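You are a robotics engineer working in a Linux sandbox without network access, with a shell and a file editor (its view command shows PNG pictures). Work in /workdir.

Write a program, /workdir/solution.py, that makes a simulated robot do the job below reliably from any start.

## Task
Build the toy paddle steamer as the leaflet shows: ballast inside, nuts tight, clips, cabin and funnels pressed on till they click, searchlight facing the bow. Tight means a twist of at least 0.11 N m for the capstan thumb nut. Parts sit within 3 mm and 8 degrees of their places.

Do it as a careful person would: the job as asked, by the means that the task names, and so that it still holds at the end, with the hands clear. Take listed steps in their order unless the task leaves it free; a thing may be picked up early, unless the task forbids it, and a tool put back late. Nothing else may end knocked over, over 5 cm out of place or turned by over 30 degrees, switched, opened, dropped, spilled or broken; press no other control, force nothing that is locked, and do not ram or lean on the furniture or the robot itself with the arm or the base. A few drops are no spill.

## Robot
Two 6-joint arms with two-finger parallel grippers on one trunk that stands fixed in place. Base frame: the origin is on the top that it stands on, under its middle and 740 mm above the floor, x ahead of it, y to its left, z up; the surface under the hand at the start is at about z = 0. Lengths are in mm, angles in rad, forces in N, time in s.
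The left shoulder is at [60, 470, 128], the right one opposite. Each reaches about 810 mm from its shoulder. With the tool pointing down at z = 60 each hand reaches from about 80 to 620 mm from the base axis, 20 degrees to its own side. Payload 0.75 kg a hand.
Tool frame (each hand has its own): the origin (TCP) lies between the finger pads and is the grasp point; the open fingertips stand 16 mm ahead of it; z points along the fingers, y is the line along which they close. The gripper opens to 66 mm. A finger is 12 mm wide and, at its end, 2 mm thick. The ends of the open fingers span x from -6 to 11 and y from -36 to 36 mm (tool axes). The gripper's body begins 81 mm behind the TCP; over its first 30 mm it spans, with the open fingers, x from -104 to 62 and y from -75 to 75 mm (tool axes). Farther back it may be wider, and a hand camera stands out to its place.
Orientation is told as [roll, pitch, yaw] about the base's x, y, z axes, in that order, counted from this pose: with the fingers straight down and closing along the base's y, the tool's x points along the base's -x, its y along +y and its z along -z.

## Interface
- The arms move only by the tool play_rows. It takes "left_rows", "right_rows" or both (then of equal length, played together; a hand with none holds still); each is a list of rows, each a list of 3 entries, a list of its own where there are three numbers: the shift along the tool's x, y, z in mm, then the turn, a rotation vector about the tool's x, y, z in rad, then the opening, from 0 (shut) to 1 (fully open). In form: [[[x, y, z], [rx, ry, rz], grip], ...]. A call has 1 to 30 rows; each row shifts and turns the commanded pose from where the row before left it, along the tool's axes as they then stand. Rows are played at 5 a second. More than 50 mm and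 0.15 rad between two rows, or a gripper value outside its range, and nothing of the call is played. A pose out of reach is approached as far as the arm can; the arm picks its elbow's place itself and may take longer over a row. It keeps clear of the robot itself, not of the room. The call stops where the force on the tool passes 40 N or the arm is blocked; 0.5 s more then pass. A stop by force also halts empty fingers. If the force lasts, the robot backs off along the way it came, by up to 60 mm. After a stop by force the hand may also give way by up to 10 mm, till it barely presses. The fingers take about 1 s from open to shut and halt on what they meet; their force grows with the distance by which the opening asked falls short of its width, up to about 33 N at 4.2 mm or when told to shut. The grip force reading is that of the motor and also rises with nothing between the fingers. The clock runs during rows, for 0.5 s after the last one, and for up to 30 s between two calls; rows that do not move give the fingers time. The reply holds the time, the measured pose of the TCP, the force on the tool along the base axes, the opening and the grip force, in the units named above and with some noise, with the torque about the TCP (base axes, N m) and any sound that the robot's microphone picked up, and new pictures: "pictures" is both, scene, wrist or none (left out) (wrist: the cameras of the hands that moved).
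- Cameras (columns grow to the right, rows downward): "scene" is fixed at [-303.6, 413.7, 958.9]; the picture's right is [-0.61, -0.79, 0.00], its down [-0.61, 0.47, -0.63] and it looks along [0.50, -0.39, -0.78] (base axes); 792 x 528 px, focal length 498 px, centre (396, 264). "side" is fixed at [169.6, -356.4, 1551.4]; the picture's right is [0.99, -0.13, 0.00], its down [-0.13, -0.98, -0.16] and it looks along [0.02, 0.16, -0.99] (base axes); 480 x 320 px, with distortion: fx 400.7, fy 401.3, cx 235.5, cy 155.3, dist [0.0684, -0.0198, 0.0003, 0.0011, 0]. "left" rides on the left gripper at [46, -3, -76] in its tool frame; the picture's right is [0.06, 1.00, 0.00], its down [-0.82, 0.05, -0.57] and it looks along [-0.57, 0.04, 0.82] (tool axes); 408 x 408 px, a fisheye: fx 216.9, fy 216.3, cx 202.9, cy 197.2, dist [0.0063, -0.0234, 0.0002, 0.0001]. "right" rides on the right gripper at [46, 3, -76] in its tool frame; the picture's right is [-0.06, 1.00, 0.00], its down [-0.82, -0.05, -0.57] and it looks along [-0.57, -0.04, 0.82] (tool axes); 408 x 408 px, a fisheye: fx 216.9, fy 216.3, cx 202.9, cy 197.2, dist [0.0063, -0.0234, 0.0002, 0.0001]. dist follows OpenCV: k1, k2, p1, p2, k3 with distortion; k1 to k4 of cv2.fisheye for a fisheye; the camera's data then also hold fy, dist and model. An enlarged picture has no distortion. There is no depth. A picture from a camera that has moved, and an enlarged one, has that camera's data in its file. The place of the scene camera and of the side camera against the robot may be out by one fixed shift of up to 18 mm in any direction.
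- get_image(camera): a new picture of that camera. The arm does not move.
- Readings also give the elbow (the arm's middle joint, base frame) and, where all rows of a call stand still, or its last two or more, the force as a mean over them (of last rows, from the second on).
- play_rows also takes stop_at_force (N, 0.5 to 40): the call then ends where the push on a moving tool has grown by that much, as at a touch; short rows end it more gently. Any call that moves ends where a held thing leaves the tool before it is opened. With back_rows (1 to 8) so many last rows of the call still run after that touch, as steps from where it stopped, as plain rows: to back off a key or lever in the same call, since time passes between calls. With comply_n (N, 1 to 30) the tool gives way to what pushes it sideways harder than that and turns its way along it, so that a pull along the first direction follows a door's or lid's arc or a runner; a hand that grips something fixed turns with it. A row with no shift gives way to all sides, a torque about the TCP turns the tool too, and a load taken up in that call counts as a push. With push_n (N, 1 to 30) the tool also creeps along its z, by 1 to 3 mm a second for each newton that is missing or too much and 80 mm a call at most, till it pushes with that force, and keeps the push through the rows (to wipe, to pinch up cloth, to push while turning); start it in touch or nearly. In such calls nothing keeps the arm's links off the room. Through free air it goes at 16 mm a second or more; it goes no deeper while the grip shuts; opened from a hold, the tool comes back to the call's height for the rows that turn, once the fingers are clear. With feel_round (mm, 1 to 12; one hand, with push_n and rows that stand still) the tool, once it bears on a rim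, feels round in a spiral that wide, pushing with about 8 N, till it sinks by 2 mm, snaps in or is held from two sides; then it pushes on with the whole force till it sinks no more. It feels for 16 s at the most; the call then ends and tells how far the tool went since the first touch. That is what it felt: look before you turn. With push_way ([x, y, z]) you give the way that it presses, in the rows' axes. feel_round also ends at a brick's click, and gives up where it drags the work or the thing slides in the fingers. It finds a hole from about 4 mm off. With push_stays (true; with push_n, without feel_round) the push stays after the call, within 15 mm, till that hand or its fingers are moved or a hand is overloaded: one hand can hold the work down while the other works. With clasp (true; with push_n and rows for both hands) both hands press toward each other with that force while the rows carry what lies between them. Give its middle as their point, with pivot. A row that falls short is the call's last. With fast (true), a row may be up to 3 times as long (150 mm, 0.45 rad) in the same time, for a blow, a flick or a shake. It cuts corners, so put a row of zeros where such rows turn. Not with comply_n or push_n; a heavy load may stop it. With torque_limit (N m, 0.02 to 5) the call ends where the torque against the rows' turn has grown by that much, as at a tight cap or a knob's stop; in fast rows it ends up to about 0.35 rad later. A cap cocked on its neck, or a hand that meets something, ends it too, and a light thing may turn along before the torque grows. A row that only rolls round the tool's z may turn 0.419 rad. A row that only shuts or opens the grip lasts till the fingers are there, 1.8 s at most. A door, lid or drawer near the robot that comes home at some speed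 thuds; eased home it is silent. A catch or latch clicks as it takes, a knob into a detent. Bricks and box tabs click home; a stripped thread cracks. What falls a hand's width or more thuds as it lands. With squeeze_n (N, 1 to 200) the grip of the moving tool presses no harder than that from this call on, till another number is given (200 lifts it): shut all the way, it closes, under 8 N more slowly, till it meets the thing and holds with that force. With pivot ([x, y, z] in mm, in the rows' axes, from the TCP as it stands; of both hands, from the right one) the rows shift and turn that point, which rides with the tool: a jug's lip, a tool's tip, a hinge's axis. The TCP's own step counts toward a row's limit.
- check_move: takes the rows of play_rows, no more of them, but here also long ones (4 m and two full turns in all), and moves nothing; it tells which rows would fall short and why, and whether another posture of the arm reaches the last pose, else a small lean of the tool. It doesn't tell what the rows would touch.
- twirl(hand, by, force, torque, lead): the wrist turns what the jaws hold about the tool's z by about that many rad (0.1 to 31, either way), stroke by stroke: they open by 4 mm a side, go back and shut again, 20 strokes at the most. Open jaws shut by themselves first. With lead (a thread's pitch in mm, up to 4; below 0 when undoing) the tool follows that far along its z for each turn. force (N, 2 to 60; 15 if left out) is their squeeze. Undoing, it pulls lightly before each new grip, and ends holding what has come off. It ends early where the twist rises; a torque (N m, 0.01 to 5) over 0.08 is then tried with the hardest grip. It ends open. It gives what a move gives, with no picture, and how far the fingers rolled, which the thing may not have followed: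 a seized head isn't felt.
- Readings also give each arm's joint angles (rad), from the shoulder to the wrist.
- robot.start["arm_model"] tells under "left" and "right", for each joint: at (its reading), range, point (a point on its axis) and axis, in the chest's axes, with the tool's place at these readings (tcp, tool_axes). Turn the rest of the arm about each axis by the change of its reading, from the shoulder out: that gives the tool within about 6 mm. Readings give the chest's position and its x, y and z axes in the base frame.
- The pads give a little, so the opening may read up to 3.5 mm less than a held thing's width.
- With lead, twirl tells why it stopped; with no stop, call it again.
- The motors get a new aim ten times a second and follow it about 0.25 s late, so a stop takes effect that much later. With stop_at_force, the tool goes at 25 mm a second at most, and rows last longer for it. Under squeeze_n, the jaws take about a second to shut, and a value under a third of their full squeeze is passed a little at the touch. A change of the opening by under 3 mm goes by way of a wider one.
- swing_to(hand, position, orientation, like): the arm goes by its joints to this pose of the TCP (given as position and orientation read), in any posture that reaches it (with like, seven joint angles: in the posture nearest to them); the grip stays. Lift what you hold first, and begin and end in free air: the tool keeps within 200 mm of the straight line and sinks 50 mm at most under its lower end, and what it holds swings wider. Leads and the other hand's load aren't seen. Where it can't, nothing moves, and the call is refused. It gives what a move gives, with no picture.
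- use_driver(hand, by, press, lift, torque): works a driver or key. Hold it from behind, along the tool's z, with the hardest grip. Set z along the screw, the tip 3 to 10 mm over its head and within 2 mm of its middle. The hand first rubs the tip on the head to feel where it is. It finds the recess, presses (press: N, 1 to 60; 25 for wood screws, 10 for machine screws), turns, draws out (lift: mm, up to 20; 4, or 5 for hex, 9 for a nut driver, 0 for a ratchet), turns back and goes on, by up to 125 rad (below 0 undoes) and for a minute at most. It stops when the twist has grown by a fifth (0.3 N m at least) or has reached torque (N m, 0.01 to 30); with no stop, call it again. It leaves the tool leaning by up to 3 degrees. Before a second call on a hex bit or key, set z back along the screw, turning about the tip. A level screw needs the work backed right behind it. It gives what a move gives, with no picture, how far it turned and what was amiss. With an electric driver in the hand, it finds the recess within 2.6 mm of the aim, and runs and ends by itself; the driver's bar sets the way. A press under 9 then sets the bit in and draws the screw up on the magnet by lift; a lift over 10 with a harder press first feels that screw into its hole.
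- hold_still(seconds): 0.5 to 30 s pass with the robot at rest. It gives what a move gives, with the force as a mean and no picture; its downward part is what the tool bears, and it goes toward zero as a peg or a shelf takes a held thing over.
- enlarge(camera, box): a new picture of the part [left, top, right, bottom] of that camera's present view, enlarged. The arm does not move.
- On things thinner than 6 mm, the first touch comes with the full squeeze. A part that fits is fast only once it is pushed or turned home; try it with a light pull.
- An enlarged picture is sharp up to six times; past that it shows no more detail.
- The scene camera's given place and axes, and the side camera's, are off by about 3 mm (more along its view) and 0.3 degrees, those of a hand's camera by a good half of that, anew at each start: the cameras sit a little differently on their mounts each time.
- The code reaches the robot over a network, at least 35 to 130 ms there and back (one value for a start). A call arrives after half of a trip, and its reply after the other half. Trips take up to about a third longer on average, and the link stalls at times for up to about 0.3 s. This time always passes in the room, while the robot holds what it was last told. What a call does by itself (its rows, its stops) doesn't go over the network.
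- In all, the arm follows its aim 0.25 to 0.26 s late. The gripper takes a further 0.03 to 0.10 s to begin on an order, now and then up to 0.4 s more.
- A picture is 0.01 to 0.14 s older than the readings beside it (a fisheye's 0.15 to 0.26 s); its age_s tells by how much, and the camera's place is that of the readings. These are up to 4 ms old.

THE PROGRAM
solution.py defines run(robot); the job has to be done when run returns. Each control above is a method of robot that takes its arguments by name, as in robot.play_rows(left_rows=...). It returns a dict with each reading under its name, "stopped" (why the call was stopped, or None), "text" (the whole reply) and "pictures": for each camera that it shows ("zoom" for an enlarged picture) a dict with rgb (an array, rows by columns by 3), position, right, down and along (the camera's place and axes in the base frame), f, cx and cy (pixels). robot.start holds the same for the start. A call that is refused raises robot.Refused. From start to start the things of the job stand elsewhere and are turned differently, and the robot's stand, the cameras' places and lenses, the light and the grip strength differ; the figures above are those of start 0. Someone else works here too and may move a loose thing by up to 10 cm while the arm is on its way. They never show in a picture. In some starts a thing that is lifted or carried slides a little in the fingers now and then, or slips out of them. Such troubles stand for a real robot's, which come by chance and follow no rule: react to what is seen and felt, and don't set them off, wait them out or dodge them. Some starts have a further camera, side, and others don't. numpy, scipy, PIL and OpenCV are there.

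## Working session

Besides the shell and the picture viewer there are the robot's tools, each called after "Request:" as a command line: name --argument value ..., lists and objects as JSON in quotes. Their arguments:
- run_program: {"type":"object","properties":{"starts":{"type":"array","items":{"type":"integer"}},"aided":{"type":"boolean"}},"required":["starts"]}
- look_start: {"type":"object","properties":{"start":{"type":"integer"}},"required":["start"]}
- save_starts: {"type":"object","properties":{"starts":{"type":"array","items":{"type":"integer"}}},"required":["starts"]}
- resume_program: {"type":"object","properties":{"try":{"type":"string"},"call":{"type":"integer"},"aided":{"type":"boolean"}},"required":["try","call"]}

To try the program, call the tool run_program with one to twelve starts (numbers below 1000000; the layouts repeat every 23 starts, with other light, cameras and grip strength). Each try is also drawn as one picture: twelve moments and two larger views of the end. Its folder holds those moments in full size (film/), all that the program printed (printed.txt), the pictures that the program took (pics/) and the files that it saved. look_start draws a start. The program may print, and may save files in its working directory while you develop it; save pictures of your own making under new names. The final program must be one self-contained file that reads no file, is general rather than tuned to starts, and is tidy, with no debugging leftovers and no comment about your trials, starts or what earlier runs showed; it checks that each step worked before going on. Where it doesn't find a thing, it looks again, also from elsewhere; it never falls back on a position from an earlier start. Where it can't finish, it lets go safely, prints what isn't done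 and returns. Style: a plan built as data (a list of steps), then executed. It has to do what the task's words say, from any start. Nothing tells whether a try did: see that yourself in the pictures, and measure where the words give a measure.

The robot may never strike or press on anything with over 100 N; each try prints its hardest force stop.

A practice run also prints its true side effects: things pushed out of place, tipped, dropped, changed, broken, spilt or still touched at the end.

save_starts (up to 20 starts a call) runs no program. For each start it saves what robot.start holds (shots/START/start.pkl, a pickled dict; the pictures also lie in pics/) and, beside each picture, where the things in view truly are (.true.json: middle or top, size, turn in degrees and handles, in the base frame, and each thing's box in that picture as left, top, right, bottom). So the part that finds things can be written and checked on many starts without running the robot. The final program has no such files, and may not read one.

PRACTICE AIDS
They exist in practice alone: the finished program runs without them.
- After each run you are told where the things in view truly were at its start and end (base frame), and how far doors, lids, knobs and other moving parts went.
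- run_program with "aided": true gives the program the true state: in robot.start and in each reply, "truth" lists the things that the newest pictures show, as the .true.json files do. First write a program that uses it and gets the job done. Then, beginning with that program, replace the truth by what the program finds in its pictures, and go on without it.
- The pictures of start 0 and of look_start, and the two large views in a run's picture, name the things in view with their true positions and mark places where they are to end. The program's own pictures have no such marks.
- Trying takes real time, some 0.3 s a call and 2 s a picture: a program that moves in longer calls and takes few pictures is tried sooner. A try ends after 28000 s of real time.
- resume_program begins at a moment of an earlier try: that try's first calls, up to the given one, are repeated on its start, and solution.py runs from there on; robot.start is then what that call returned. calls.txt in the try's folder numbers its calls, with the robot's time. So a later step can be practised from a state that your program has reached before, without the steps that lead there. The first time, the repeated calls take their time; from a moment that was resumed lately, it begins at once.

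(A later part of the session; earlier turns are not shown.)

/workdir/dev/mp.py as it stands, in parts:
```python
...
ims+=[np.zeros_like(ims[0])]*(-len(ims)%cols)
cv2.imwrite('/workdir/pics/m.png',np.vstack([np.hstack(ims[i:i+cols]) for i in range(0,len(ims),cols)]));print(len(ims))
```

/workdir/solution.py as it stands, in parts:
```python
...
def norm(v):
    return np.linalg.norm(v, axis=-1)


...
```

Request:
run_program --starts '[120,121,122,123,124,125,126,127,129,130,137,139]'

```text
start 120: the program ran to its end; ended at 1572 s after 1052 calls; force stops 0; side effects: none; picture: runs/053_start120/film.png
truly, at the start (base frame, mm): toy boat hull middle [325.0, -25.0, 29.0], turned -90.0 degrees; ballast weight middle [337.0, 271.0, 12.0], turned -88.0 degrees; paddle wheel middle [48.0, 215.0, 29.0], turned -88.0 degrees; boat deck middle [425.0, 330.0, 15.0], turned -88.0 degrees; life ring middle [250.0, -267.0, 15.0], turned -90.0 degrees; life ring middle [250.0, -331.0, 15.0], turned -90.0 degrees; wheelhouse middle [466.0, -120.0, 14.0], turned -164.0 degrees; wheelhouse roof middle [626.0, -360.0, 11.0], turned 108.0 degrees; searchlight middle [288.0, -435.0, 20.0], turned 83.0 degrees; funnel crown middle [361.0, -528.0, 7.0], turned -90.0 degrees; funnel crown middle [462.0, -63.0, 7.0], turned -66.0 degrees; mast middle [390.0, -459.0, 56.0], turned -90.0 degrees; lookout basket middle [638.0, -267.0, 7.0], turned -85.0 degrees; pennant middle [268.0, -544.0, 9.0], turned -163.0 degrees; bearing clip middle [430.0, 81.0, 8.0], turned -21.0 degrees; bearing clip middle [189.0, 50.0, 8.0], turned 112.0 degrees
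truly, at the end (base frame, mm): toy boat hull middle [315.0, -11.0, 29.0], turned -90.0 degrees; ballast weight middle [315.0, -26.0, 16.0], turned 90.0 degrees; paddle wheel middle [314.0, 124.0, 36.0], turned -90.0 degrees; boat deck middle [314.0, -50.0, 51.0], turned -90.0 degrees; life ring middle [279.0, 59.0, 48.0], turned 45.0 degrees; life ring middle [349.0, 59.0, 48.0], turned 91.0 degrees; wheelhouse middle [314.0, 7.0, 92.0], turned -179.0 degrees; wheelhouse roof middle [314.0, 8.0, 111.0], turned -179.0 degrees; searchlight middle [314.0, 9.0, 127.0], turned -89.0 degrees; funnel crown middle [331.0, -57.0, 151.0], turned -68.0 degrees; funnel crown middle [298.0, -56.0, 151.0], turned 52.0 degrees; mast middle [315.0, -156.0, 96.0], turned -30.0 degrees; lookout basket middle [315.0, -156.0, 101.0], turned -53.0 degrees; pennant middle [315.0, -144.0, 134.0], turned -91.0 degrees; bearing clip middle [362.0, 124.0, 40.0], turned 92.0 degrees; bearing clip middle [268.0, 124.0, 40.0], turned -88.0 degrees

start 121: the program ran to its end; ended at 1575 s after 1012 calls; force stops 0; side effects: none; picture: runs/053_start121/film.png
truly, at the start (base frame, mm): toy boat hull middle [325.0, 25.0, 29.0], turned -90.0 degrees; ballast weight middle [176.0, 140.0, 8.0], turned -60.0 degrees; paddle wheel middle [264.0, 437.0, 33.0], turned 88.0 degrees; boat deck middle [440.0, 363.0, 15.0], turned -90.0 degrees; life ring middle [250.0, -217.0, 15.0], turned -90.0 degrees; life ring middle [250.0, -281.0, 15.0], turned -90.0 degrees; wheelhouse middle [453.0, -505.0, 14.0], turned -32.0 degrees; wheelhouse roof middle [391.0, -334.0, 15.0], turned 5.0 degrees; searchlight middle [267.0, -387.0, 20.0], turned 132.0 degrees; funnel crown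 middle [71.0, -201.0, 7.0], turned -83.0 degrees; funnel crown middle [227.0, 8.0, 7.0], turned -119.0 degrees; mast middle [390.0, -409.0, 56.0], turned -90.0 degrees; lookout basket middle [118.0, -322.0, 7.0], turned -89.0 degrees; pennant middle [578.0, -249.0, 9.0], turned -13.0 degrees; bearing clip middle [355.0, 320.0, 12.0], turned -178.0 degrees; bearing clip middle [411.0, 189.0, 8.0], turned 53.0 degrees
truly, at the end (base frame, mm): toy boat hull middle [320.0, 43.0, 29.0], turned -96.0 degrees; ballast weight middle [319.0, 28.0, 16.0], turned -96.0 degrees; paddle wheel middle [334.0, 177.0, 36.0], turned 84.0 degrees; boat deck middle [316.0, 3.0, 51.0], turned -96.0 degrees; life ring middle [291.0, 116.0, 48.0], turned 152.0 degrees; life ring middle [361.0, 109.0, 48.0], turned 114.0 degrees; wheelhouse middle [321.0, 60.0, 92.0], turned -95.0 degrees; wheelhouse roof middle [322.0, 60.0, 111.0], turned 175.0 degrees; searchlight middle [322.0, 60.0, 127.0], turned -96.0 degrees; funnel crown middle [332.0, -5.0, 151.0], turned -148.0 degrees; funnel crown middle [298.0, -2.0, 151.0], turned -118.0 degrees; mast middle [305.0, -103.0, 96.0], turned -48.0 degrees; lookout basket middle [305.0, -103.0, 101.0], turned 99.0 degrees; pennant middle [307.0, -91.0, 134.0], turned -96.0 degrees; bearing clip middle [380.0, 172.0, 40.0], turned -94.0 degrees; bearing clip middle [287.0, 182.0, 40.0], turned 84.0 degrees

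start 122: the program ran to its end; ended at 1699 s after 1063 calls; force stops 0; side effects: none; picture: runs/053_start122/film.png
truly, at the start (base frame, mm): toy boat hull middle [255.0, -77.0, 29.0], turned 80.0 degrees; ballast weight middle [381.0, 59.0, 8.0], turned 78.0 degrees; paddle wheel middle [287.0, 338.0, 33.0], turned -90.0 degrees; boat deck middle [440.0, 263.0, 15.0], turned -90.0 degrees; life ring middle [250.0, -317.0, 15.0], turned -90.0 degrees; life ring middle [250.0, -381.0, 15.0], turned -90.0 degrees; wheelhouse middle [588.0, -336.0, 14.0], turned -43.0 degrees; wheelhouse roof middle [568.0, -483.0, 11.0], turned -146.0 degrees; searchlight middle [482.0, -491.0, 20.0], turned -84.0 degrees; funnel crown middle [377.0, -63.0, 7.0], turned -110.0 degrees; funnel crown middle [305.0, -425.0, 11.0], turned 5.0 degrees; mast middle [390.0, -509.0, 56.0], turned -90.0 degrees; lookout basket middle [335.0, -331.0, 11.0], turned 158.0 degrees; pennant middle [220.0, -443.0, 14.0], turned 16.0 degrees; bearing clip middle [130.0, 203.0, 8.0], turned -45.0 degrees; bearing clip middle [458.0, 47.0, 8.0], turned -46.0 degrees
truly, at the end (base frame, mm): toy boat hull middle [233.0, -87.0, 29.0], turned 73.0 degrees; ballast weight middle [238.0, -74.0, 16.0], turned 73.0 degrees; paddle wheel middle [193.0, -216.0, 36.0], turned -108.0 degrees; boat deck middle [245.0, -51.0, 51.0], turned 72.0 degrees; life ring middle [179.0, -144.0, 48.0], turned -49.0 degrees; life ring middle [245.0, -165.0, 48.0], turned -86.0 degrees; wheelhouse middle [228.0, -105.0, 92.0], turned 72.0 degrees; wheelhouse roof middle [228.0, -104.0, 111.0], turned -18.0 degrees; searchlight middle [228.0, -104.0, 127.0], turned 70.0 degrees; funnel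 crown middle [232.0, -39.0, 151.0], turned -131.0 degrees; funnel crown middle [264.0, -49.0, 151.0], turned 125.0 degrees; mast middle [278.0, 51.0, 96.0], turned 12.0 degrees; lookout basket middle [278.0, 51.0, 101.0], turned 144.0 degrees; pennant middle [274.0, 39.0, 134.0], turned 73.0 degrees; bearing clip middle [238.0, -230.0, 40.0], turned 72.0 degrees; bearing clip middle [148.0, -202.0, 40.0], turned -107.0 degrees

start 123: the program ran to its end; ended at 2073 s after 1316 calls; force stops 0; side effects: none; picture: runs/053_start123/film.png
truly, at the start (base frame, mm): toy boat hull middle [318.0, -130.0, 29.0], turned -156.0 degrees; ballast weight middle [382.0, 59.0, 8.0], turned -63.0 degrees; paddle wheel middle [223.0, 62.0, 29.0], turned -132.0 degrees; boat deck middle [440.0, 263.0, 15.0], turned -90.0 degrees; life ring middle [250.0, -317.0, 15.0], turned -90.0 degrees; life ring middle [250.0, -381.0, 15.0], turned -90.0 degrees; wheelhouse middle [161.0, -616.0, 14.0], turned -166.0 degrees; wheelhouse roof middle [554.0, -372.0, 11.0], turned 97.0 degrees; searchlight middle [321.0, -656.0, 16.0], turned 142.0 degrees; funnel crown middle [249.0, -511.0, 11.0], turned 129.0 degrees; funnel crown middle [631.0, -410.0, 7.0], turned -80.0 degrees; mast middle [390.0, -509.0, 56.0], turned -90.0 degrees; lookout basket middle [221.0, -596.0, 7.0], turned 78.0 degrees; pennant middle [138.0, -357.0, 9.0], turned 12.0 degrees; bearing clip middle [67.0, 266.0, 8.0], turned 58.0 degrees; bearing clip middle [259.0, 344.0, 12.0], turned 45.0 degrees
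truly, at the end (base frame, mm): toy boat hull middle [308.0, -116.0, 29.0], turned -157.0 degrees; ballast weight middle [294.0, -122.0, 16.0], turned -157.0 degrees; paddle wheel middle [432.0, -63.0, 36.0], turned 23.0 degrees; boat deck middle [272.0, -131.0, 51.0], turned -157.0 degrees; life ring middle [358.0, -56.0, 48.0], turned -85.0 degrees; life ring middle [385.0, -121.0, 48.0], turned -87.0 degrees; wheelhouse middle [324.0, -109.0, 92.0], turned 113.0 degrees; wheelhouse roof middle [324.0, -108.0, 111.0], turned 24.0 degrees; searchlight middle [324.0, -108.0, 127.0], turned -156.0 degrees; funnel crown middle [272.0, -150.0, 151.0], turned -149.0 degrees; funnel crown middle [259.0, -118.0, 151.0], turned 16.0 degrees; mast middle [174.0, -174.0, 96.0], turned 8.0 degrees; lookout basket middle [174.0, -174.0, 101.0], turned 179.0 degrees; pennant middle [185.0, -169.0, 134.0], turned -158.0 degrees; bearing clip middle [413.0, -20.0, 40.0], turned -157.0 degrees; bearing clip middle [450.0, -106.0, 40.0], turned 23.0 degrees

start 124: the program ran to its end; ended at 1692 s after 1061 calls; force stops 0; side effects: none; picture: runs/053_start124/film.png
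truly, at the start (base frame, mm): toy boat hull middle [325.0, 75.0, 29.0], turned -90.0 degrees; ballast weight middle [540.0, 363.0, 8.0], turned -121.0 degrees; paddle wheel middle [324.0, 502.0, 33.0], turned -7.0 degrees; boat deck middle [440.0, 413.0, 15.0], turned -90.0 degrees; life ring middle [250.0, -167.0, 15.0], turned -90.0 degrees; life ring middle [250.0, -231.0, 15.0], turned -90.0 degrees; wheelhouse middle [594.0, -342.0, 14.0], turned -76.0 degrees; wheelhouse roof middle [241.0, -302.0, 15.0], turned -17.0 degrees; searchlight middle [225.0, -89.0, 16.0], turned -133.0 degrees; funnel crown middle [228.0, 64.0, 7.0], turned 138.0 degrees; funnel crown middle [485.0, -239.0, 11.0], turned 128.0 degrees; mast middle [390.0, -359.0, 56.0], turned -90.0 degrees; lookout basket middle [145.0, -59.0, 7.0], turned -75.0 degrees; pennant middle [151.0, -210.0, 9.0], turned -178.0 degrees; bearing clip middle [185.0, 165.0, 8.0], turned 171.0 degrees; bearing clip middle [341.0, 397.0, 12.0], turned -80.0 degrees
truly, at the end (base frame, mm): toy boat hull middle [319.0, 76.0, 29.0], turned -88.0 degrees; ballast weight middle [319.0, 61.0, 16.0], turned -88.0 degrees; paddle wheel middle [316.0, 211.0, 36.0], turned -89.0 degrees; boat deck middle [320.0, 37.0, 51.0], turned -88.0 degrees; life ring middle [352.0, 147.0, 48.0], turned 63.0 degrees; life ring middle [282.0, 145.0, 48.0], turned 71.0 degrees; wheelhouse middle [319.0, 94.0, 92.0], turned 1.0 degrees; wheelhouse roof middle [319.0, 95.0, 111.0], turned -89.0 degrees; searchlight middle [319.0, 95.0, 127.0], turned -87.0 degrees; funnel crown middle [337.0, 30.0, 151.0], turned 54.0 degrees; funnel crown middle [303.0, 29.0, 151.0], turned -21.0 degrees; mast middle [324.0, -70.0, 96.0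], turned -67.0 degrees; lookout basket middle [324.0, -71.0, 101.0], turned -148.0 degrees; pennant middle [323.0, -58.0, 134.0], turned -89.0 degrees; bearing clip middle [363.0, 213.0, 40.0], turned -87.0 degrees; bearing clip middle [269.0, 210.0, 40.0], turned -86.0 degrees

start 125: the program ran to its end; ended at 1758 s after 1098 calls; force stops 0; side effects: none; picture: runs/053_start125/film.png
truly, at the start (base frame, mm): toy boat hull middle [311.0, -31.0, 29.0], turned 84.0 degrees; ballast weight middle [453.0, 9.0, 8.0], turned 14.0 degrees; paddle wheel middle [289.0, 493.0, 29.0], turned 12.0 degrees; boat deck middle [429.0, 318.0, 15.0], turned -91.0 degrees; life ring middle [250.0, -267.0, 15.0], turned -90.0 degrees; life ring middle [250.0, -331.0, 15.0], turned -90.0 degrees; wheelhouse middle [676.0, -291.0, 14.0], turned 29.0 degrees; wheelhouse roof middle [446.0, -425.0, 15.0], turned -6.0 degrees; searchlight middle [479.0, -95.0, 16.0], turned 86.0 degrees; funnel crown middle [170.0, -333.0, 7.0], turned -178.0 degrees; funnel crown middle [159.0, -251.0, 7.0], turned -167.0 degrees; mast middle [390.0, -459.0, 56.0], turned -90.0 degrees; lookout basket middle [326.0, -295.0, 11.0], turned 145.0 degrees; pennant middle [330.0, -443.0, 13.0], turned -75.0 degrees; bearing clip middle [225.0, 230.0, 12.0], turned -1.0 degrees; bearing clip middle [439.0, 60.0, 8.0], turned 1.0 degrees
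truly, at the end (base frame, mm): toy boat hull middle [324.0, -29.0, 29.0], turned 87.0 degrees; ballast weight middle [325.0, -14.0, 16.0], turned 87.0 degrees; paddle wheel middle [316.0, -164.0, 36.0], turned -93.0 degrees; boat deck middle [327.0, 10.0, 51.0], turned 87.0 degrees; life ring middle [286.0, -97.0, 48.0], turned -48.0 degrees; life ring middle [355.0, -101.0, 48.0], turned -16.0 degrees; wheelhouse middle [323.0, -47.0, 92.0], turned 87.0 degrees; wheelhouse roof middle [323.0, -46.0, 111.0], turned 177.0 degrees; searchlight middle [323.0, -46.0, 127.0], turned 87.0 degrees; funnel crown middle [344.0, 15.0, 151.0], turned -86.0 degrees; funnel crown middle [310.0, 17.0, 151.0], turned -26.0 degrees; mast middle [332.0, 116.0, 96.0], turned 172.0 degrees; lookout basket middle [332.0, 117.0, 101.0], turned 111.0 degrees; pennant middle [332.0, 104.0, 134.0], turned 88.0 degrees; bearing clip middle [364.0, -167.0, 40.0], turned -95.0 degrees; bearing clip middle [270.0, -162.0, 40.0], turned -93.0 degrees

start 126: the program ran to its end; ended at 1705 s after 1100 calls; force stops 0; side effects: none; picture: runs/053_start126/film.png
truly, at the start (base frame, mm): toy boat hull middle [317.0, -85.0, 29.0], turned -92.0 degrees; ballast weight middle [430.0, -40.0, 8.0], turned -87.0 degrees; paddle wheel middle [173.0, 337.0, 29.0], turned -69.0 degrees; boat deck middle [440.0, 263.0, 15.0], turned -90.0 degrees; life ring middle [250.0, -317.0, 15.0], turned -90.0 degrees; life ring middle [250.0, -381.0, 15.0], turned -90.0 degrees; wheelhouse middle [356.0, -611.0, 14.0], turned 108.0 degrees; wheelhouse roof middle [597.0, -502.0, 11.0], turned 79.0 degrees; searchlight middle [587.0, -328.0, 16.0], turned -149.0 degrees; funnel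 crown middle [292.0, -384.0, 11.0], turned -113.0 degrees; funnel crown middle [169.0, -178.0, 7.0], turned 45.0 degrees; mast middle [390.0, -509.0, 56.0], turned -90.0 degrees; lookout basket middle [277.0, -516.0, 11.0], turned 109.0 degrees; pennant middle [175.0, -362.0, 9.0], turned 89.0 degrees; bearing clip middle [151.0, 139.0, 8.0], turned -134.0 degrees; bearing clip middle [487.0, 29.0, 8.0], turned 129.0 degrees
truly, at the end (base frame, mm): toy boat hull middle [309.0, -70.0, 29.0], turned -94.0 degrees; ballast weight middle [308.0, -84.0, 16.0], turned 86.0 degrees; paddle wheel middle [318.0, 65.0, 36.0], turned 86.0 degrees; boat deck middle [306.0, -108.0, 51.0], turned -94.0 degrees; life ring middle [348.0, -2.0, 48.0], turned -71.0 degrees; life ring middle [279.0, 3.0, 48.0], turned -51.0 degrees; wheelhouse middle [310.0, -51.0, 92.0], turned 176.0 degrees; wheelhouse roof middle [311.0, -50.0, 111.0], turned -4.0 degrees; searchlight middle [311.0, -50.0, 127.0], turned -94.0 degrees; funnel crown middle [289.0, -114.0, 151.0], turned -86.0 degrees; funnel crown middle [323.0, -116.0, 151.0], turned 33.0 degrees; mast middle [299.0, -215.0, 96.0], turned -32.0 degrees; lookout basket middle [299.0, -215.0, 101.0], turned -165.0 degrees; pennant middle [301.0, -203.0, 134.0], turned -95.0 degrees; bearing clip middle [365.0, 62.0, 40.0], turned -94.0 degrees; bearing clip middle [271.0, 68.0, 40.0], turned 86.0 degrees

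start 127: the program ran to its end; ended at 1690 s after 1084 calls; force stops 0; side effects: none; picture: runs/053_start127/film.png
truly, at the start (base frame, mm): toy boat hull middle [316.0, 88.0, 29.0], turned -91.0 degrees; ballast weight middle [168.0, 67.0, 8.0], turned 84.0 degrees; paddle wheel middle [115.0, 181.0, 29.0], turned 77.0 degrees; boat deck middle [440.0, 413.0, 15.0], turned -90.0 degrees; life ring middle [250.0, -167.0, 15.0], turned -90.0 degrees; life ring middle [250.0, -231.0, 15.0], turned -90.0 degrees; wheelhouse middle [670.0, -279.0, 14.0], turned -99.0 degrees; wheelhouse roof middle [435.0, -306.0, 15.0], turned -91.0 degrees; searchlight middle [317.0, -382.0, 20.0], turned 60.0 degrees; funnel crown middle [408.0, 74.0, 7.0], turned -67.0 degrees; funnel crown middle [162.0, -26.0, 7.0], turned -43.0 degrees; mast middle [390.0, -359.0, 56.0], turned -90.0 degrees; lookout basket middle [129.0, -154.0, 7.0], turned 146.0 degrees; pennant middle [418.0, -81.0, 9.0], turned 113.0 degrees; bearing clip middle [171.0, 350.0, 8.0], turned 11.0 degrees; bearing clip middle [479.0, 113.0, 8.0], turned -169.0 degrees
truly, at the end (base frame, mm): toy boat hull middle [322.0, 92.0, 29.0], turned -92.0 degrees; ballast weight middle [321.0, 76.0, 16.0], turned 88.0 degrees; paddle wheel middle [327.0, 226.0, 36.0], turned 88.0 degrees; boat deck middle [320.0, 52.0, 51.0], turned -92.0 degrees; life ring middle [359.0, 160.0, 48.0], turned -121.0 degrees; life ring middle [289.0, 162.0, 48.0], turned 131.0 degrees; wheelhouse middle [323.0, 110.0, 92.0], turned 178.0 degrees; wheelhouse roof middle [323.0, 110.0, 111.0], turned -92.0 degrees; searchlight middle [324.0, 111.0, 127.0], turned -91.0 degrees; funnel crown middle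 [303.0, 46.0, 151.0], turned -69.0 degrees; funnel crown middle [337.0, 45.0, 151.0], turned 36.0 degrees; mast middle [317.0, -55.0, 96.0], turned -41.0 degrees; lookout basket middle [317.0, -55.0, 101.0], turned 68.0 degrees; pennant middle [317.0, -43.0, 134.0], turned -93.0 degrees; bearing clip middle [280.0, 229.0, 40.0], turned 88.0 degrees; bearing clip middle [374.0, 225.0, 40.0], turned -90.0 degrees

start 129: the program ran to its end; ended at 1815 s after 1172 calls; force stops 0; side effects: none; picture: runs/053_start129/film.png
truly, at the start (base frame, mm): toy boat hull middle [317.0, -65.0, 29.0], turned -87.0 degrees; ballast weight middle [455.0, 11.0, 8.0], turned 22.0 degrees; paddle wheel middle [307.0, 274.0, 33.0], turned 5.0 degrees; boat deck middle [440.0, 263.0, 15.0], turned -90.0 degrees; life ring middle [250.0, -317.0, 15.0], turned -90.0 degrees; life ring middle [250.0, -381.0, 15.0], turned -90.0 degrees; wheelhouse middle [605.0, -344.0, 14.0], turned 159.0 degrees; wheelhouse roof middle [175.0, -558.0, 11.0], turned -107.0 degrees; searchlight middle [247.0, -435.0, 20.0], turned 141.0 degrees; funnel crown middle [115.0, -36.0, 7.0], turned -20.0 degrees; funnel crown middle [328.0, -457.0, 13.0], turned -155.0 degrees; mast middle [390.0, -509.0, 56.0], turned -90.0 degrees; lookout basket middle [138.0, -275.0, 7.0], turned -76.0 degrees; pennant middle [290.0, -592.0, 9.0], turned -57.0 degrees; bearing clip middle [207.0, 218.0, 11.0], turned 37.0 degrees; bearing clip middle [326.0, 463.0, 8.0], turned -4.0 degrees
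truly, at the end (base frame, mm): toy boat hull middle [315.0, -54.0, 29.0], turned -91.0 degrees; ballast weight middle [314.0, -69.0, 16.0], turned -91.0 degrees; paddle wheel middle [317.0, 81.0, 36.0], turned -91.0 degrees; boat deck middle [314.0, -92.0, 51.0], turned -91.0 degrees; life ring middle [352.0, 15.0, 48.0], turned 43.0 degrees; life ring middle [282.0, 17.0, 48.0], turned -26.0 degrees; wheelhouse middle [316.0, -35.0, 92.0], turned 89.0 degrees; wheelhouse roof middle [316.0, -35.0, 111.0], turned 179.0 degrees; searchlight middle [316.0, -34.0, 127.0], turned -92.0 degrees; funnel crown middle [331.0, -100.0, 151.0], turned 19.0 degrees; funnel crown middle [297.0, -99.0, 151.0], turned -68.0 degrees; mast middle [312.0, -199.0, 96.0], turned 30.0 degrees; lookout basket middle [312.0, -199.0, 101.0], turned -137.0 degrees; pennant middle [313.0, -187.0, 134.0], turned -92.0 degrees; bearing clip middle [271.0, 82.0, 40.0], turned 91.0 degrees; bearing clip middle [365.0, 80.0, 40.0], turned 91.0 degrees

start 130: the program ran to its end; ended at 1732 s after 1060 calls; force stops 0; side effects: none; picture: runs/053_start130/film.png
truly, at the start (base frame, mm): toy boat hull middle [327.0, 86.0, 29.0], turned -89.0 degrees; ballast weight middle [350.0, 358.0, 12.0], turned -90.0 degrees; paddle wheel middle [41.0, 290.0, 29.0], turned 141.0 degrees; boat deck middle [440.0, 413.0, 15.0], turned -90.0 degrees; life ring middle [250.0, -167.0, 15.0], turned -90.0 degrees; life ring middle [250.0, -231.0, 15.0], turned -90.0 degrees; wheelhouse middle [338.0, -431.0, 14.0], turned -103.0 degrees; wheelhouse roof middle [628.0, -214.0, 11.0], turned -35.0 degrees; searchlight middle [307.0, -181.0, 20.0], turned -35.0 degrees; funnel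 crown middle [513.0, -453.0, 7.0], turned 64.0 degrees; funnel crown middle [173.0, -389.0, 7.0], turned 167.0 degrees; mast middle [390.0, -359.0, 56.0], turned -90.0 degrees; lookout basket middle [135.0, -250.0, 7.0], turned -147.0 degrees; pennant middle [463.0, -360.0, 13.0], turned 118.0 degrees; bearing clip middle [191.0, 135.0, 8.0], turned 53.0 degrees; bearing clip middle [432.0, 140.0, 8.0], turned -170.0 degrees
truly, at the end (base frame, mm): toy boat hull middle [324.0, 100.0, 29.0], turned -94.0 degrees; ballast weight middle [323.0, 86.0, 16.0], turned -94.0 degrees; paddle wheel middle [335.0, 235.0, 36.0], turned -95.0 degrees; boat deck middle [321.0, 62.0, 51.0], turned -94.0 degrees; life ring middle [364.0, 168.0, 48.0], turned 63.0 degrees; life ring middle [294.0, 173.0, 48.0], turned 131.0 degrees; wheelhouse middle [325.0, 119.0, 92.0], turned 85.0 degrees; wheelhouse roof middle [324.0, 119.0, 111.0], turned -95.0 degrees; searchlight middle [324.0, 119.0, 127.0], turned -93.0 degrees; funnel crown middle [337.0, 53.0, 151.0], turned -71.0 degrees; funnel crown middle [303.0, 56.0, 151.0], turned -12.0 degrees; mast middle [313.0, -45.0, 96.0], turned 15.0 degrees; lookout basket middle [313.0, -45.0, 101.0], turned -30.0 degrees; pennant middle [314.0, -33.0, 134.0], turned -95.0 degrees; bearing clip middle [382.0, 231.0, 40.0], turned 87.0 degrees; bearing clip middle [288.0, 238.0, 40.0], turned -92.0 degrees

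start 137: the program ran to its end; ended at 2002 s after 1313 calls; force stops 0; side effects: none; picture: runs/053_start137/film.png
truly, at the start (base frame, mm): toy boat hull middle [326.0, -38.0, 29.0], turned -90.0 degrees; ballast weight middle [310.0, 317.0, 12.0], turned -2.0 degrees; paddle wheel middle [167.0, 299.0, 29.0], turned -117.0 degrees; boat deck middle [440.0, 313.0, 15.0], turned -90.0 degrees; life ring middle [250.0, -267.0, 15.0], turned -90.0 degrees; life ring middle [250.0, -331.0, 15.0], turned -90.0 degrees; wheelhouse middle [521.0, -586.0, 14.0], turned 131.0 degrees; wheelhouse roof middle [314.0, -564.0, 11.0], turned 133.0 degrees; searchlight middle [92.0, -345.0, 16.0], turned -105.0 degrees; funnel crown middle [156.0, -12.0, 7.0], turned 148.0 degrees; funnel crown middle [216.0, 12.0, 7.0], turned 97.0 degrees; mast middle [390.0, -459.0, 56.0], turned -90.0 degrees; lookout basket middle [452.0, -550.0, 7.0], turned 166.0 degrees; pennant middle [566.0, -416.0, 9.0], turned -124.0 degrees; bearing clip middle [219.0, 136.0, 8.0], turned 81.0 degrees; bearing clip middle [196.0, -125.0, 8.0], turned -163.0 degrees
truly, at the end (base frame, mm): toy boat hull middle [331.0, -51.0, 29.0], turned -94.0 degrees; ballast weight middle [330.0, -66.0, 16.0], turned 86.0 degrees; paddle wheel middle [342.0, 84.0, 36.0], turned -94.0 degrees; boat deck middle [328.0, -89.0, 51.0], turned -95.0 degrees; life ring middle [303.0, 22.0, 48.0], turned -26.0 degrees; life ring middle [372.0, 17.0, 48.0], turned -32.0 degrees; wheelhouse middle [333.0, -32.0, 92.0], turned -5.0 degrees; wheelhouse roof middle [332.0, -32.0, 111.0], turned 85.0 degrees; searchlight middle [332.0, -32.0, 127.0], turned -96.0 degrees; funnel crown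 middle [345.0, -97.0, 151.0], turned 123.0 degrees; funnel crown middle [311.0, -94.0, 151.0], turned 47.0 degrees; mast middle [320.0, -196.0, 96.0], turned -49.0 degrees; lookout basket middle [319.0, -196.0, 101.0], turned -66.0 degrees; pennant middle [320.0, -183.0, 134.0], turned -90.0 degrees; bearing clip middle [389.0, 80.0, 40.0], turned 87.0 degrees; bearing clip middle [295.0, 88.0, 40.0], turned -94.0 degrees

start 139: the program ran to its end; ended at 1673 s after 1060 calls; force stops 0; side effects: none; picture: runs/053_start139/film.png
truly, at the start (base frame, mm): toy boat hull middle [318.0, 21.0, 29.0], turned -89.0 degrees; ballast weight middle [264.0, 302.0, 12.0], turned 160.0 degrees; paddle wheel middle [116.0, 178.0, 29.0], turned -149.0 degrees; boat deck middle [440.0, 363.0, 15.0], turned -90.0 degrees; life ring middle [250.0, -217.0, 15.0], turned -90.0 degrees; life ring middle [250.0, -281.0, 15.0], turned -90.0 degrees; wheelhouse middle [427.0, -112.0, 14.0], turned -125.0 degrees; wheelhouse roof middle [456.0, -389.0, 15.0], turned -54.0 degrees; searchlight middle [560.0, -273.0, 16.0], turned 15.0 degrees; funnel crown middle [428.0, 19.0, 7.0], turned 174.0 degrees; funnel crown middle [147.0, -117.0, 7.0], turned -54.0 degrees; mast middle [390.0, -409.0, 56.0], turned -90.0 degrees; lookout basket middle [559.0, -428.0, 7.0], turned -95.0 degrees; pennant middle [86.0, -217.0, 9.0], turned -82.0 degrees; bearing clip middle [112.0, -18.0, 8.0], turned -36.0 degrees; bearing clip middle [577.0, 306.0, 8.0], turned -71.0 degrees
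truly, at the end (base frame, mm): toy boat hull middle [324.0, 16.0, 29.0], turned -88.0 degrees; ballast weight middle [325.0, 1.0, 16.0], turned 92.0 degrees; paddle wheel middle [320.0, 151.0, 36.0], turned -89.0 degrees; boat deck middle [326.0, -23.0, 51.0], turned -88.0 degrees; life ring middle [288.0, 84.0, 48.0], turned 116.0 degrees; life ring middle [357.0, 86.0, 48.0], turned 121.0 degrees; wheelhouse middle [324.0, 33.0, 92.0], turned 92.0 degrees; wheelhouse roof middle [324.0, 33.0, 111.0], turned -178.0 degrees; searchlight middle [324.0, 33.0, 127.0], turned -88.0 degrees; funnel crown middle [309.0, -31.0, 151.0], turned -111.0 degrees; funnel crown middle [343.0, -30.0, 151.0], turned -66.0 degrees; mast middle [329.0, -130.0, 96.0], turned -16.0 degrees; lookout basket middle [329.0, -130.0, 101.0], turned -4.0 degrees; pennant middle [328.0, -118.0, 134.0], turned -88.0 degrees; bearing clip middle [367.0, 152.0, 40.0], turned 92.0 degrees; bearing clip middle [273.0, 150.0, 40.0], turned -88.0 degrees
```

```bash
cd /workdir; cat > dev/k33.py <<'E'
import numpy as np,glob,cv2
# hull, ballast, wheel, deck, ring, ring, wheelhouse, roof, searchlight, crown, crown, mast, basket, pennant, clip, clip (x, y, yaw)
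D={120:"315 -11 -90;315 -26 90;314 124 -90;314 -50 -90;279 59 0;349 59 0;314 7 -179;314 8 -179;314 9 -89;331 -57 0;298 -56 0;315 -156 0;315 -156 0;315 -144 -91;362 124 92;268 124 -88",
121:"320 43 -96;319 28 -96;334 177 84;316 3 -96;291 116 0;361 109 0;321 60 -95;322 60 175;322 60 -96;332 -5 0;298 -2 0;305 -103 0;305 -103 0;307 -91 -96;380 172 -94;287 182 84",
122:"233 -87 73;238 -74 73;193 -216 -108;245 -51 72;179 -144 0;245 -165 0;228 -105 72;228 -104 -18;228 -104 70;232 -39 0;264 -49 0;278 51 0;278 51 0;274 39 73;238 -230 72;148 -202 -107",
123:"308 -116 -157;294 -122 -157;432 -63 23;272 -131 -157;358 -56 0;385 -121 0;324 -109 113;324 -108 24;324 -108 -156;272 -150 0;259 -118 0;174 -174 0;174 -174 0;185 -169 -158;413 -20 -157;450 -106 23",
124:"319 76 -88;319 61 -88;316 211 -89;320 37 -88;352 147 0;282 145 0;319 94 1;319 95 -89;319 95 -87;337 30 0;303 29 0;324 -70 0;324 -71 0;323 -58 -89;363 213 -87;269 210 -86",
125:"324 -29 87;325 -14 87;316 -164 -93;327 10 87;286 -97 0;355 -101 0;323 -47 87;323 -46 177;323 -46 87;344 15 0;310 17 0;332 116 0;332 117 0;332 104 88;364 -167 -95;270 -162 -93",
126:"309 -70 -94;308 -84 86;318 65 86;306 -108 -94;348 -2 0;279 3 0;310 -51 176;311 -50 -4;311 -50 -94;289 -114 0;323 -116 0;299 -215 0;299 -215 0;301 -203 -95;365 62 -94;271 68 86",
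127:"322 92 -92;321 76 88;327 226 88;320 52 -92;359 160 0;289 162 0;323 110 178;323 110 -92;324 111 -91;303 46 0;337 45 0;317 -55 0;317 -55 0;317 -43 -93;280 229 88;374 225 -90",
129:"315 -54 -91;314 -69 -91;317 81 -91;314 -92 -91;352 15 0;282 17 0;316 -35 89;316 -35 179;316 -34 -92;331 -100 0;297 -99 0;312 -199 0;312 -199 0;313 -187 -92;271 82 91;365 80 91",
130:"324 100 -94;323 86 -94;335 235 -95;321 62 -94;364 168 0;294 173 0;325 119 85;324 119 -95;324 119 -93;337 53 0;303 56 0;313 -45 0;313 -45 0;314 -33 -95;382 231 87;288 238 -92",
137:"331 -51 -94;330 -66 86;342 84 -94;328 -89 -95;303 22 0;372 17 0;333 -32 -5;332 -32 85;332 -32 -96;345 -97 0;311 -94 0;320 -196 0;319 -196 0;320 -183 -90;389 80 87;295 88 -94",
139:"324 16 -88;325 1 92;320 151 -89;326 -23 -88;288 84 0;357 86 0;324 33 92;324 33 -178;324 33 -88;309 -31 0;343 -30 0;329 -130 0;329 -130 0;328 -118 -88;367 152 92;273 150 -88"}
W=np.array([(0,0),(15,0),(-135.3,0),(39,0),(-70,35),(-70,35),(-18,0),(-18,0),(-18,0),(46,17),(46,17),(146,0),(146,0),(134,0),(-135.3,47),(-135.3,47)])
per=np.array([360,180,180,360,0,0,90,90,360,0,0,0,0,360,180,180])
for s,t in D.items():
    P=np.array([r.split() for r in t.split(';')],float);a=np.radians(P[0,2]);L=(P[:,:2]-P[0,:2])@[[np.cos(a),-np.sin(a)],[np.sin(a),np.cos(a)]];L[:,1]=abs(L[:,1])
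    e=np.linalg.norm(L-W,axis=1);k=per>0;d=abs((P[k,2]-P[0,2]+per[k]/2)%per[k]-per[k]/2);print(s,'worst mm %.1f deg %.0f'%(e.max(),d.max()),end=' | ')
ims=[]
for s in D:
    f=sorted(glob.glob(f'/workdir/runs/053_start{s}/film/*.png'))[-1];im=cv2.imread(f);h,w=im.shape[:2]
    hsv=cv2.cvtColor(im,cv2.COLOR_BGR2HSV);m=(hsv[...,0]>100)&(hsv[...,0]<125)&(hsv[...,1]>110);y,x=np.nonzero(m);cx,cy=int(np.median(x))+w//30,int(np.median(y))-h//14;r=h//5
    c=cv2.resize(im[max(cy-r,0):cy+r,max(cx-r,0):cx+r],(400,400),interpolation=cv2.INTER_CUBIC);cv2.putText(c,str(s),(5,22),0,.8,(0,255,255),2);ims.append(c)
cv2.imwrite('/workdir/pics/m.png',np.vstack([np.hstack(ims[i:i+4]) for i in (0,4,8)]))
E
python3 dev/k33.py; cmp solution.py runs/053_start139/solution.py && echo same; wc -c runs/053_start*/printed.txt | tail -1
```

```text
120 worst mm 2.2 deg 2 | 121 worst mm 1.5 deg 2 | 122 worst mm 2.8 deg 3 | 123 worst mm 1.2 deg 1 | 124 worst mm 1.8 deg 2 | 125 worst mm 1.3 deg 2 | 126 worst mm 2.2 deg 1 | 127 worst mm 1.7 deg 2 | 129 worst mm 2.1 deg 2 | 130 worst mm 1.8 deg 2 | 137 worst mm 2.4 deg 4 | 139 worst mm 1.6 deg 1 | same
0 total
```

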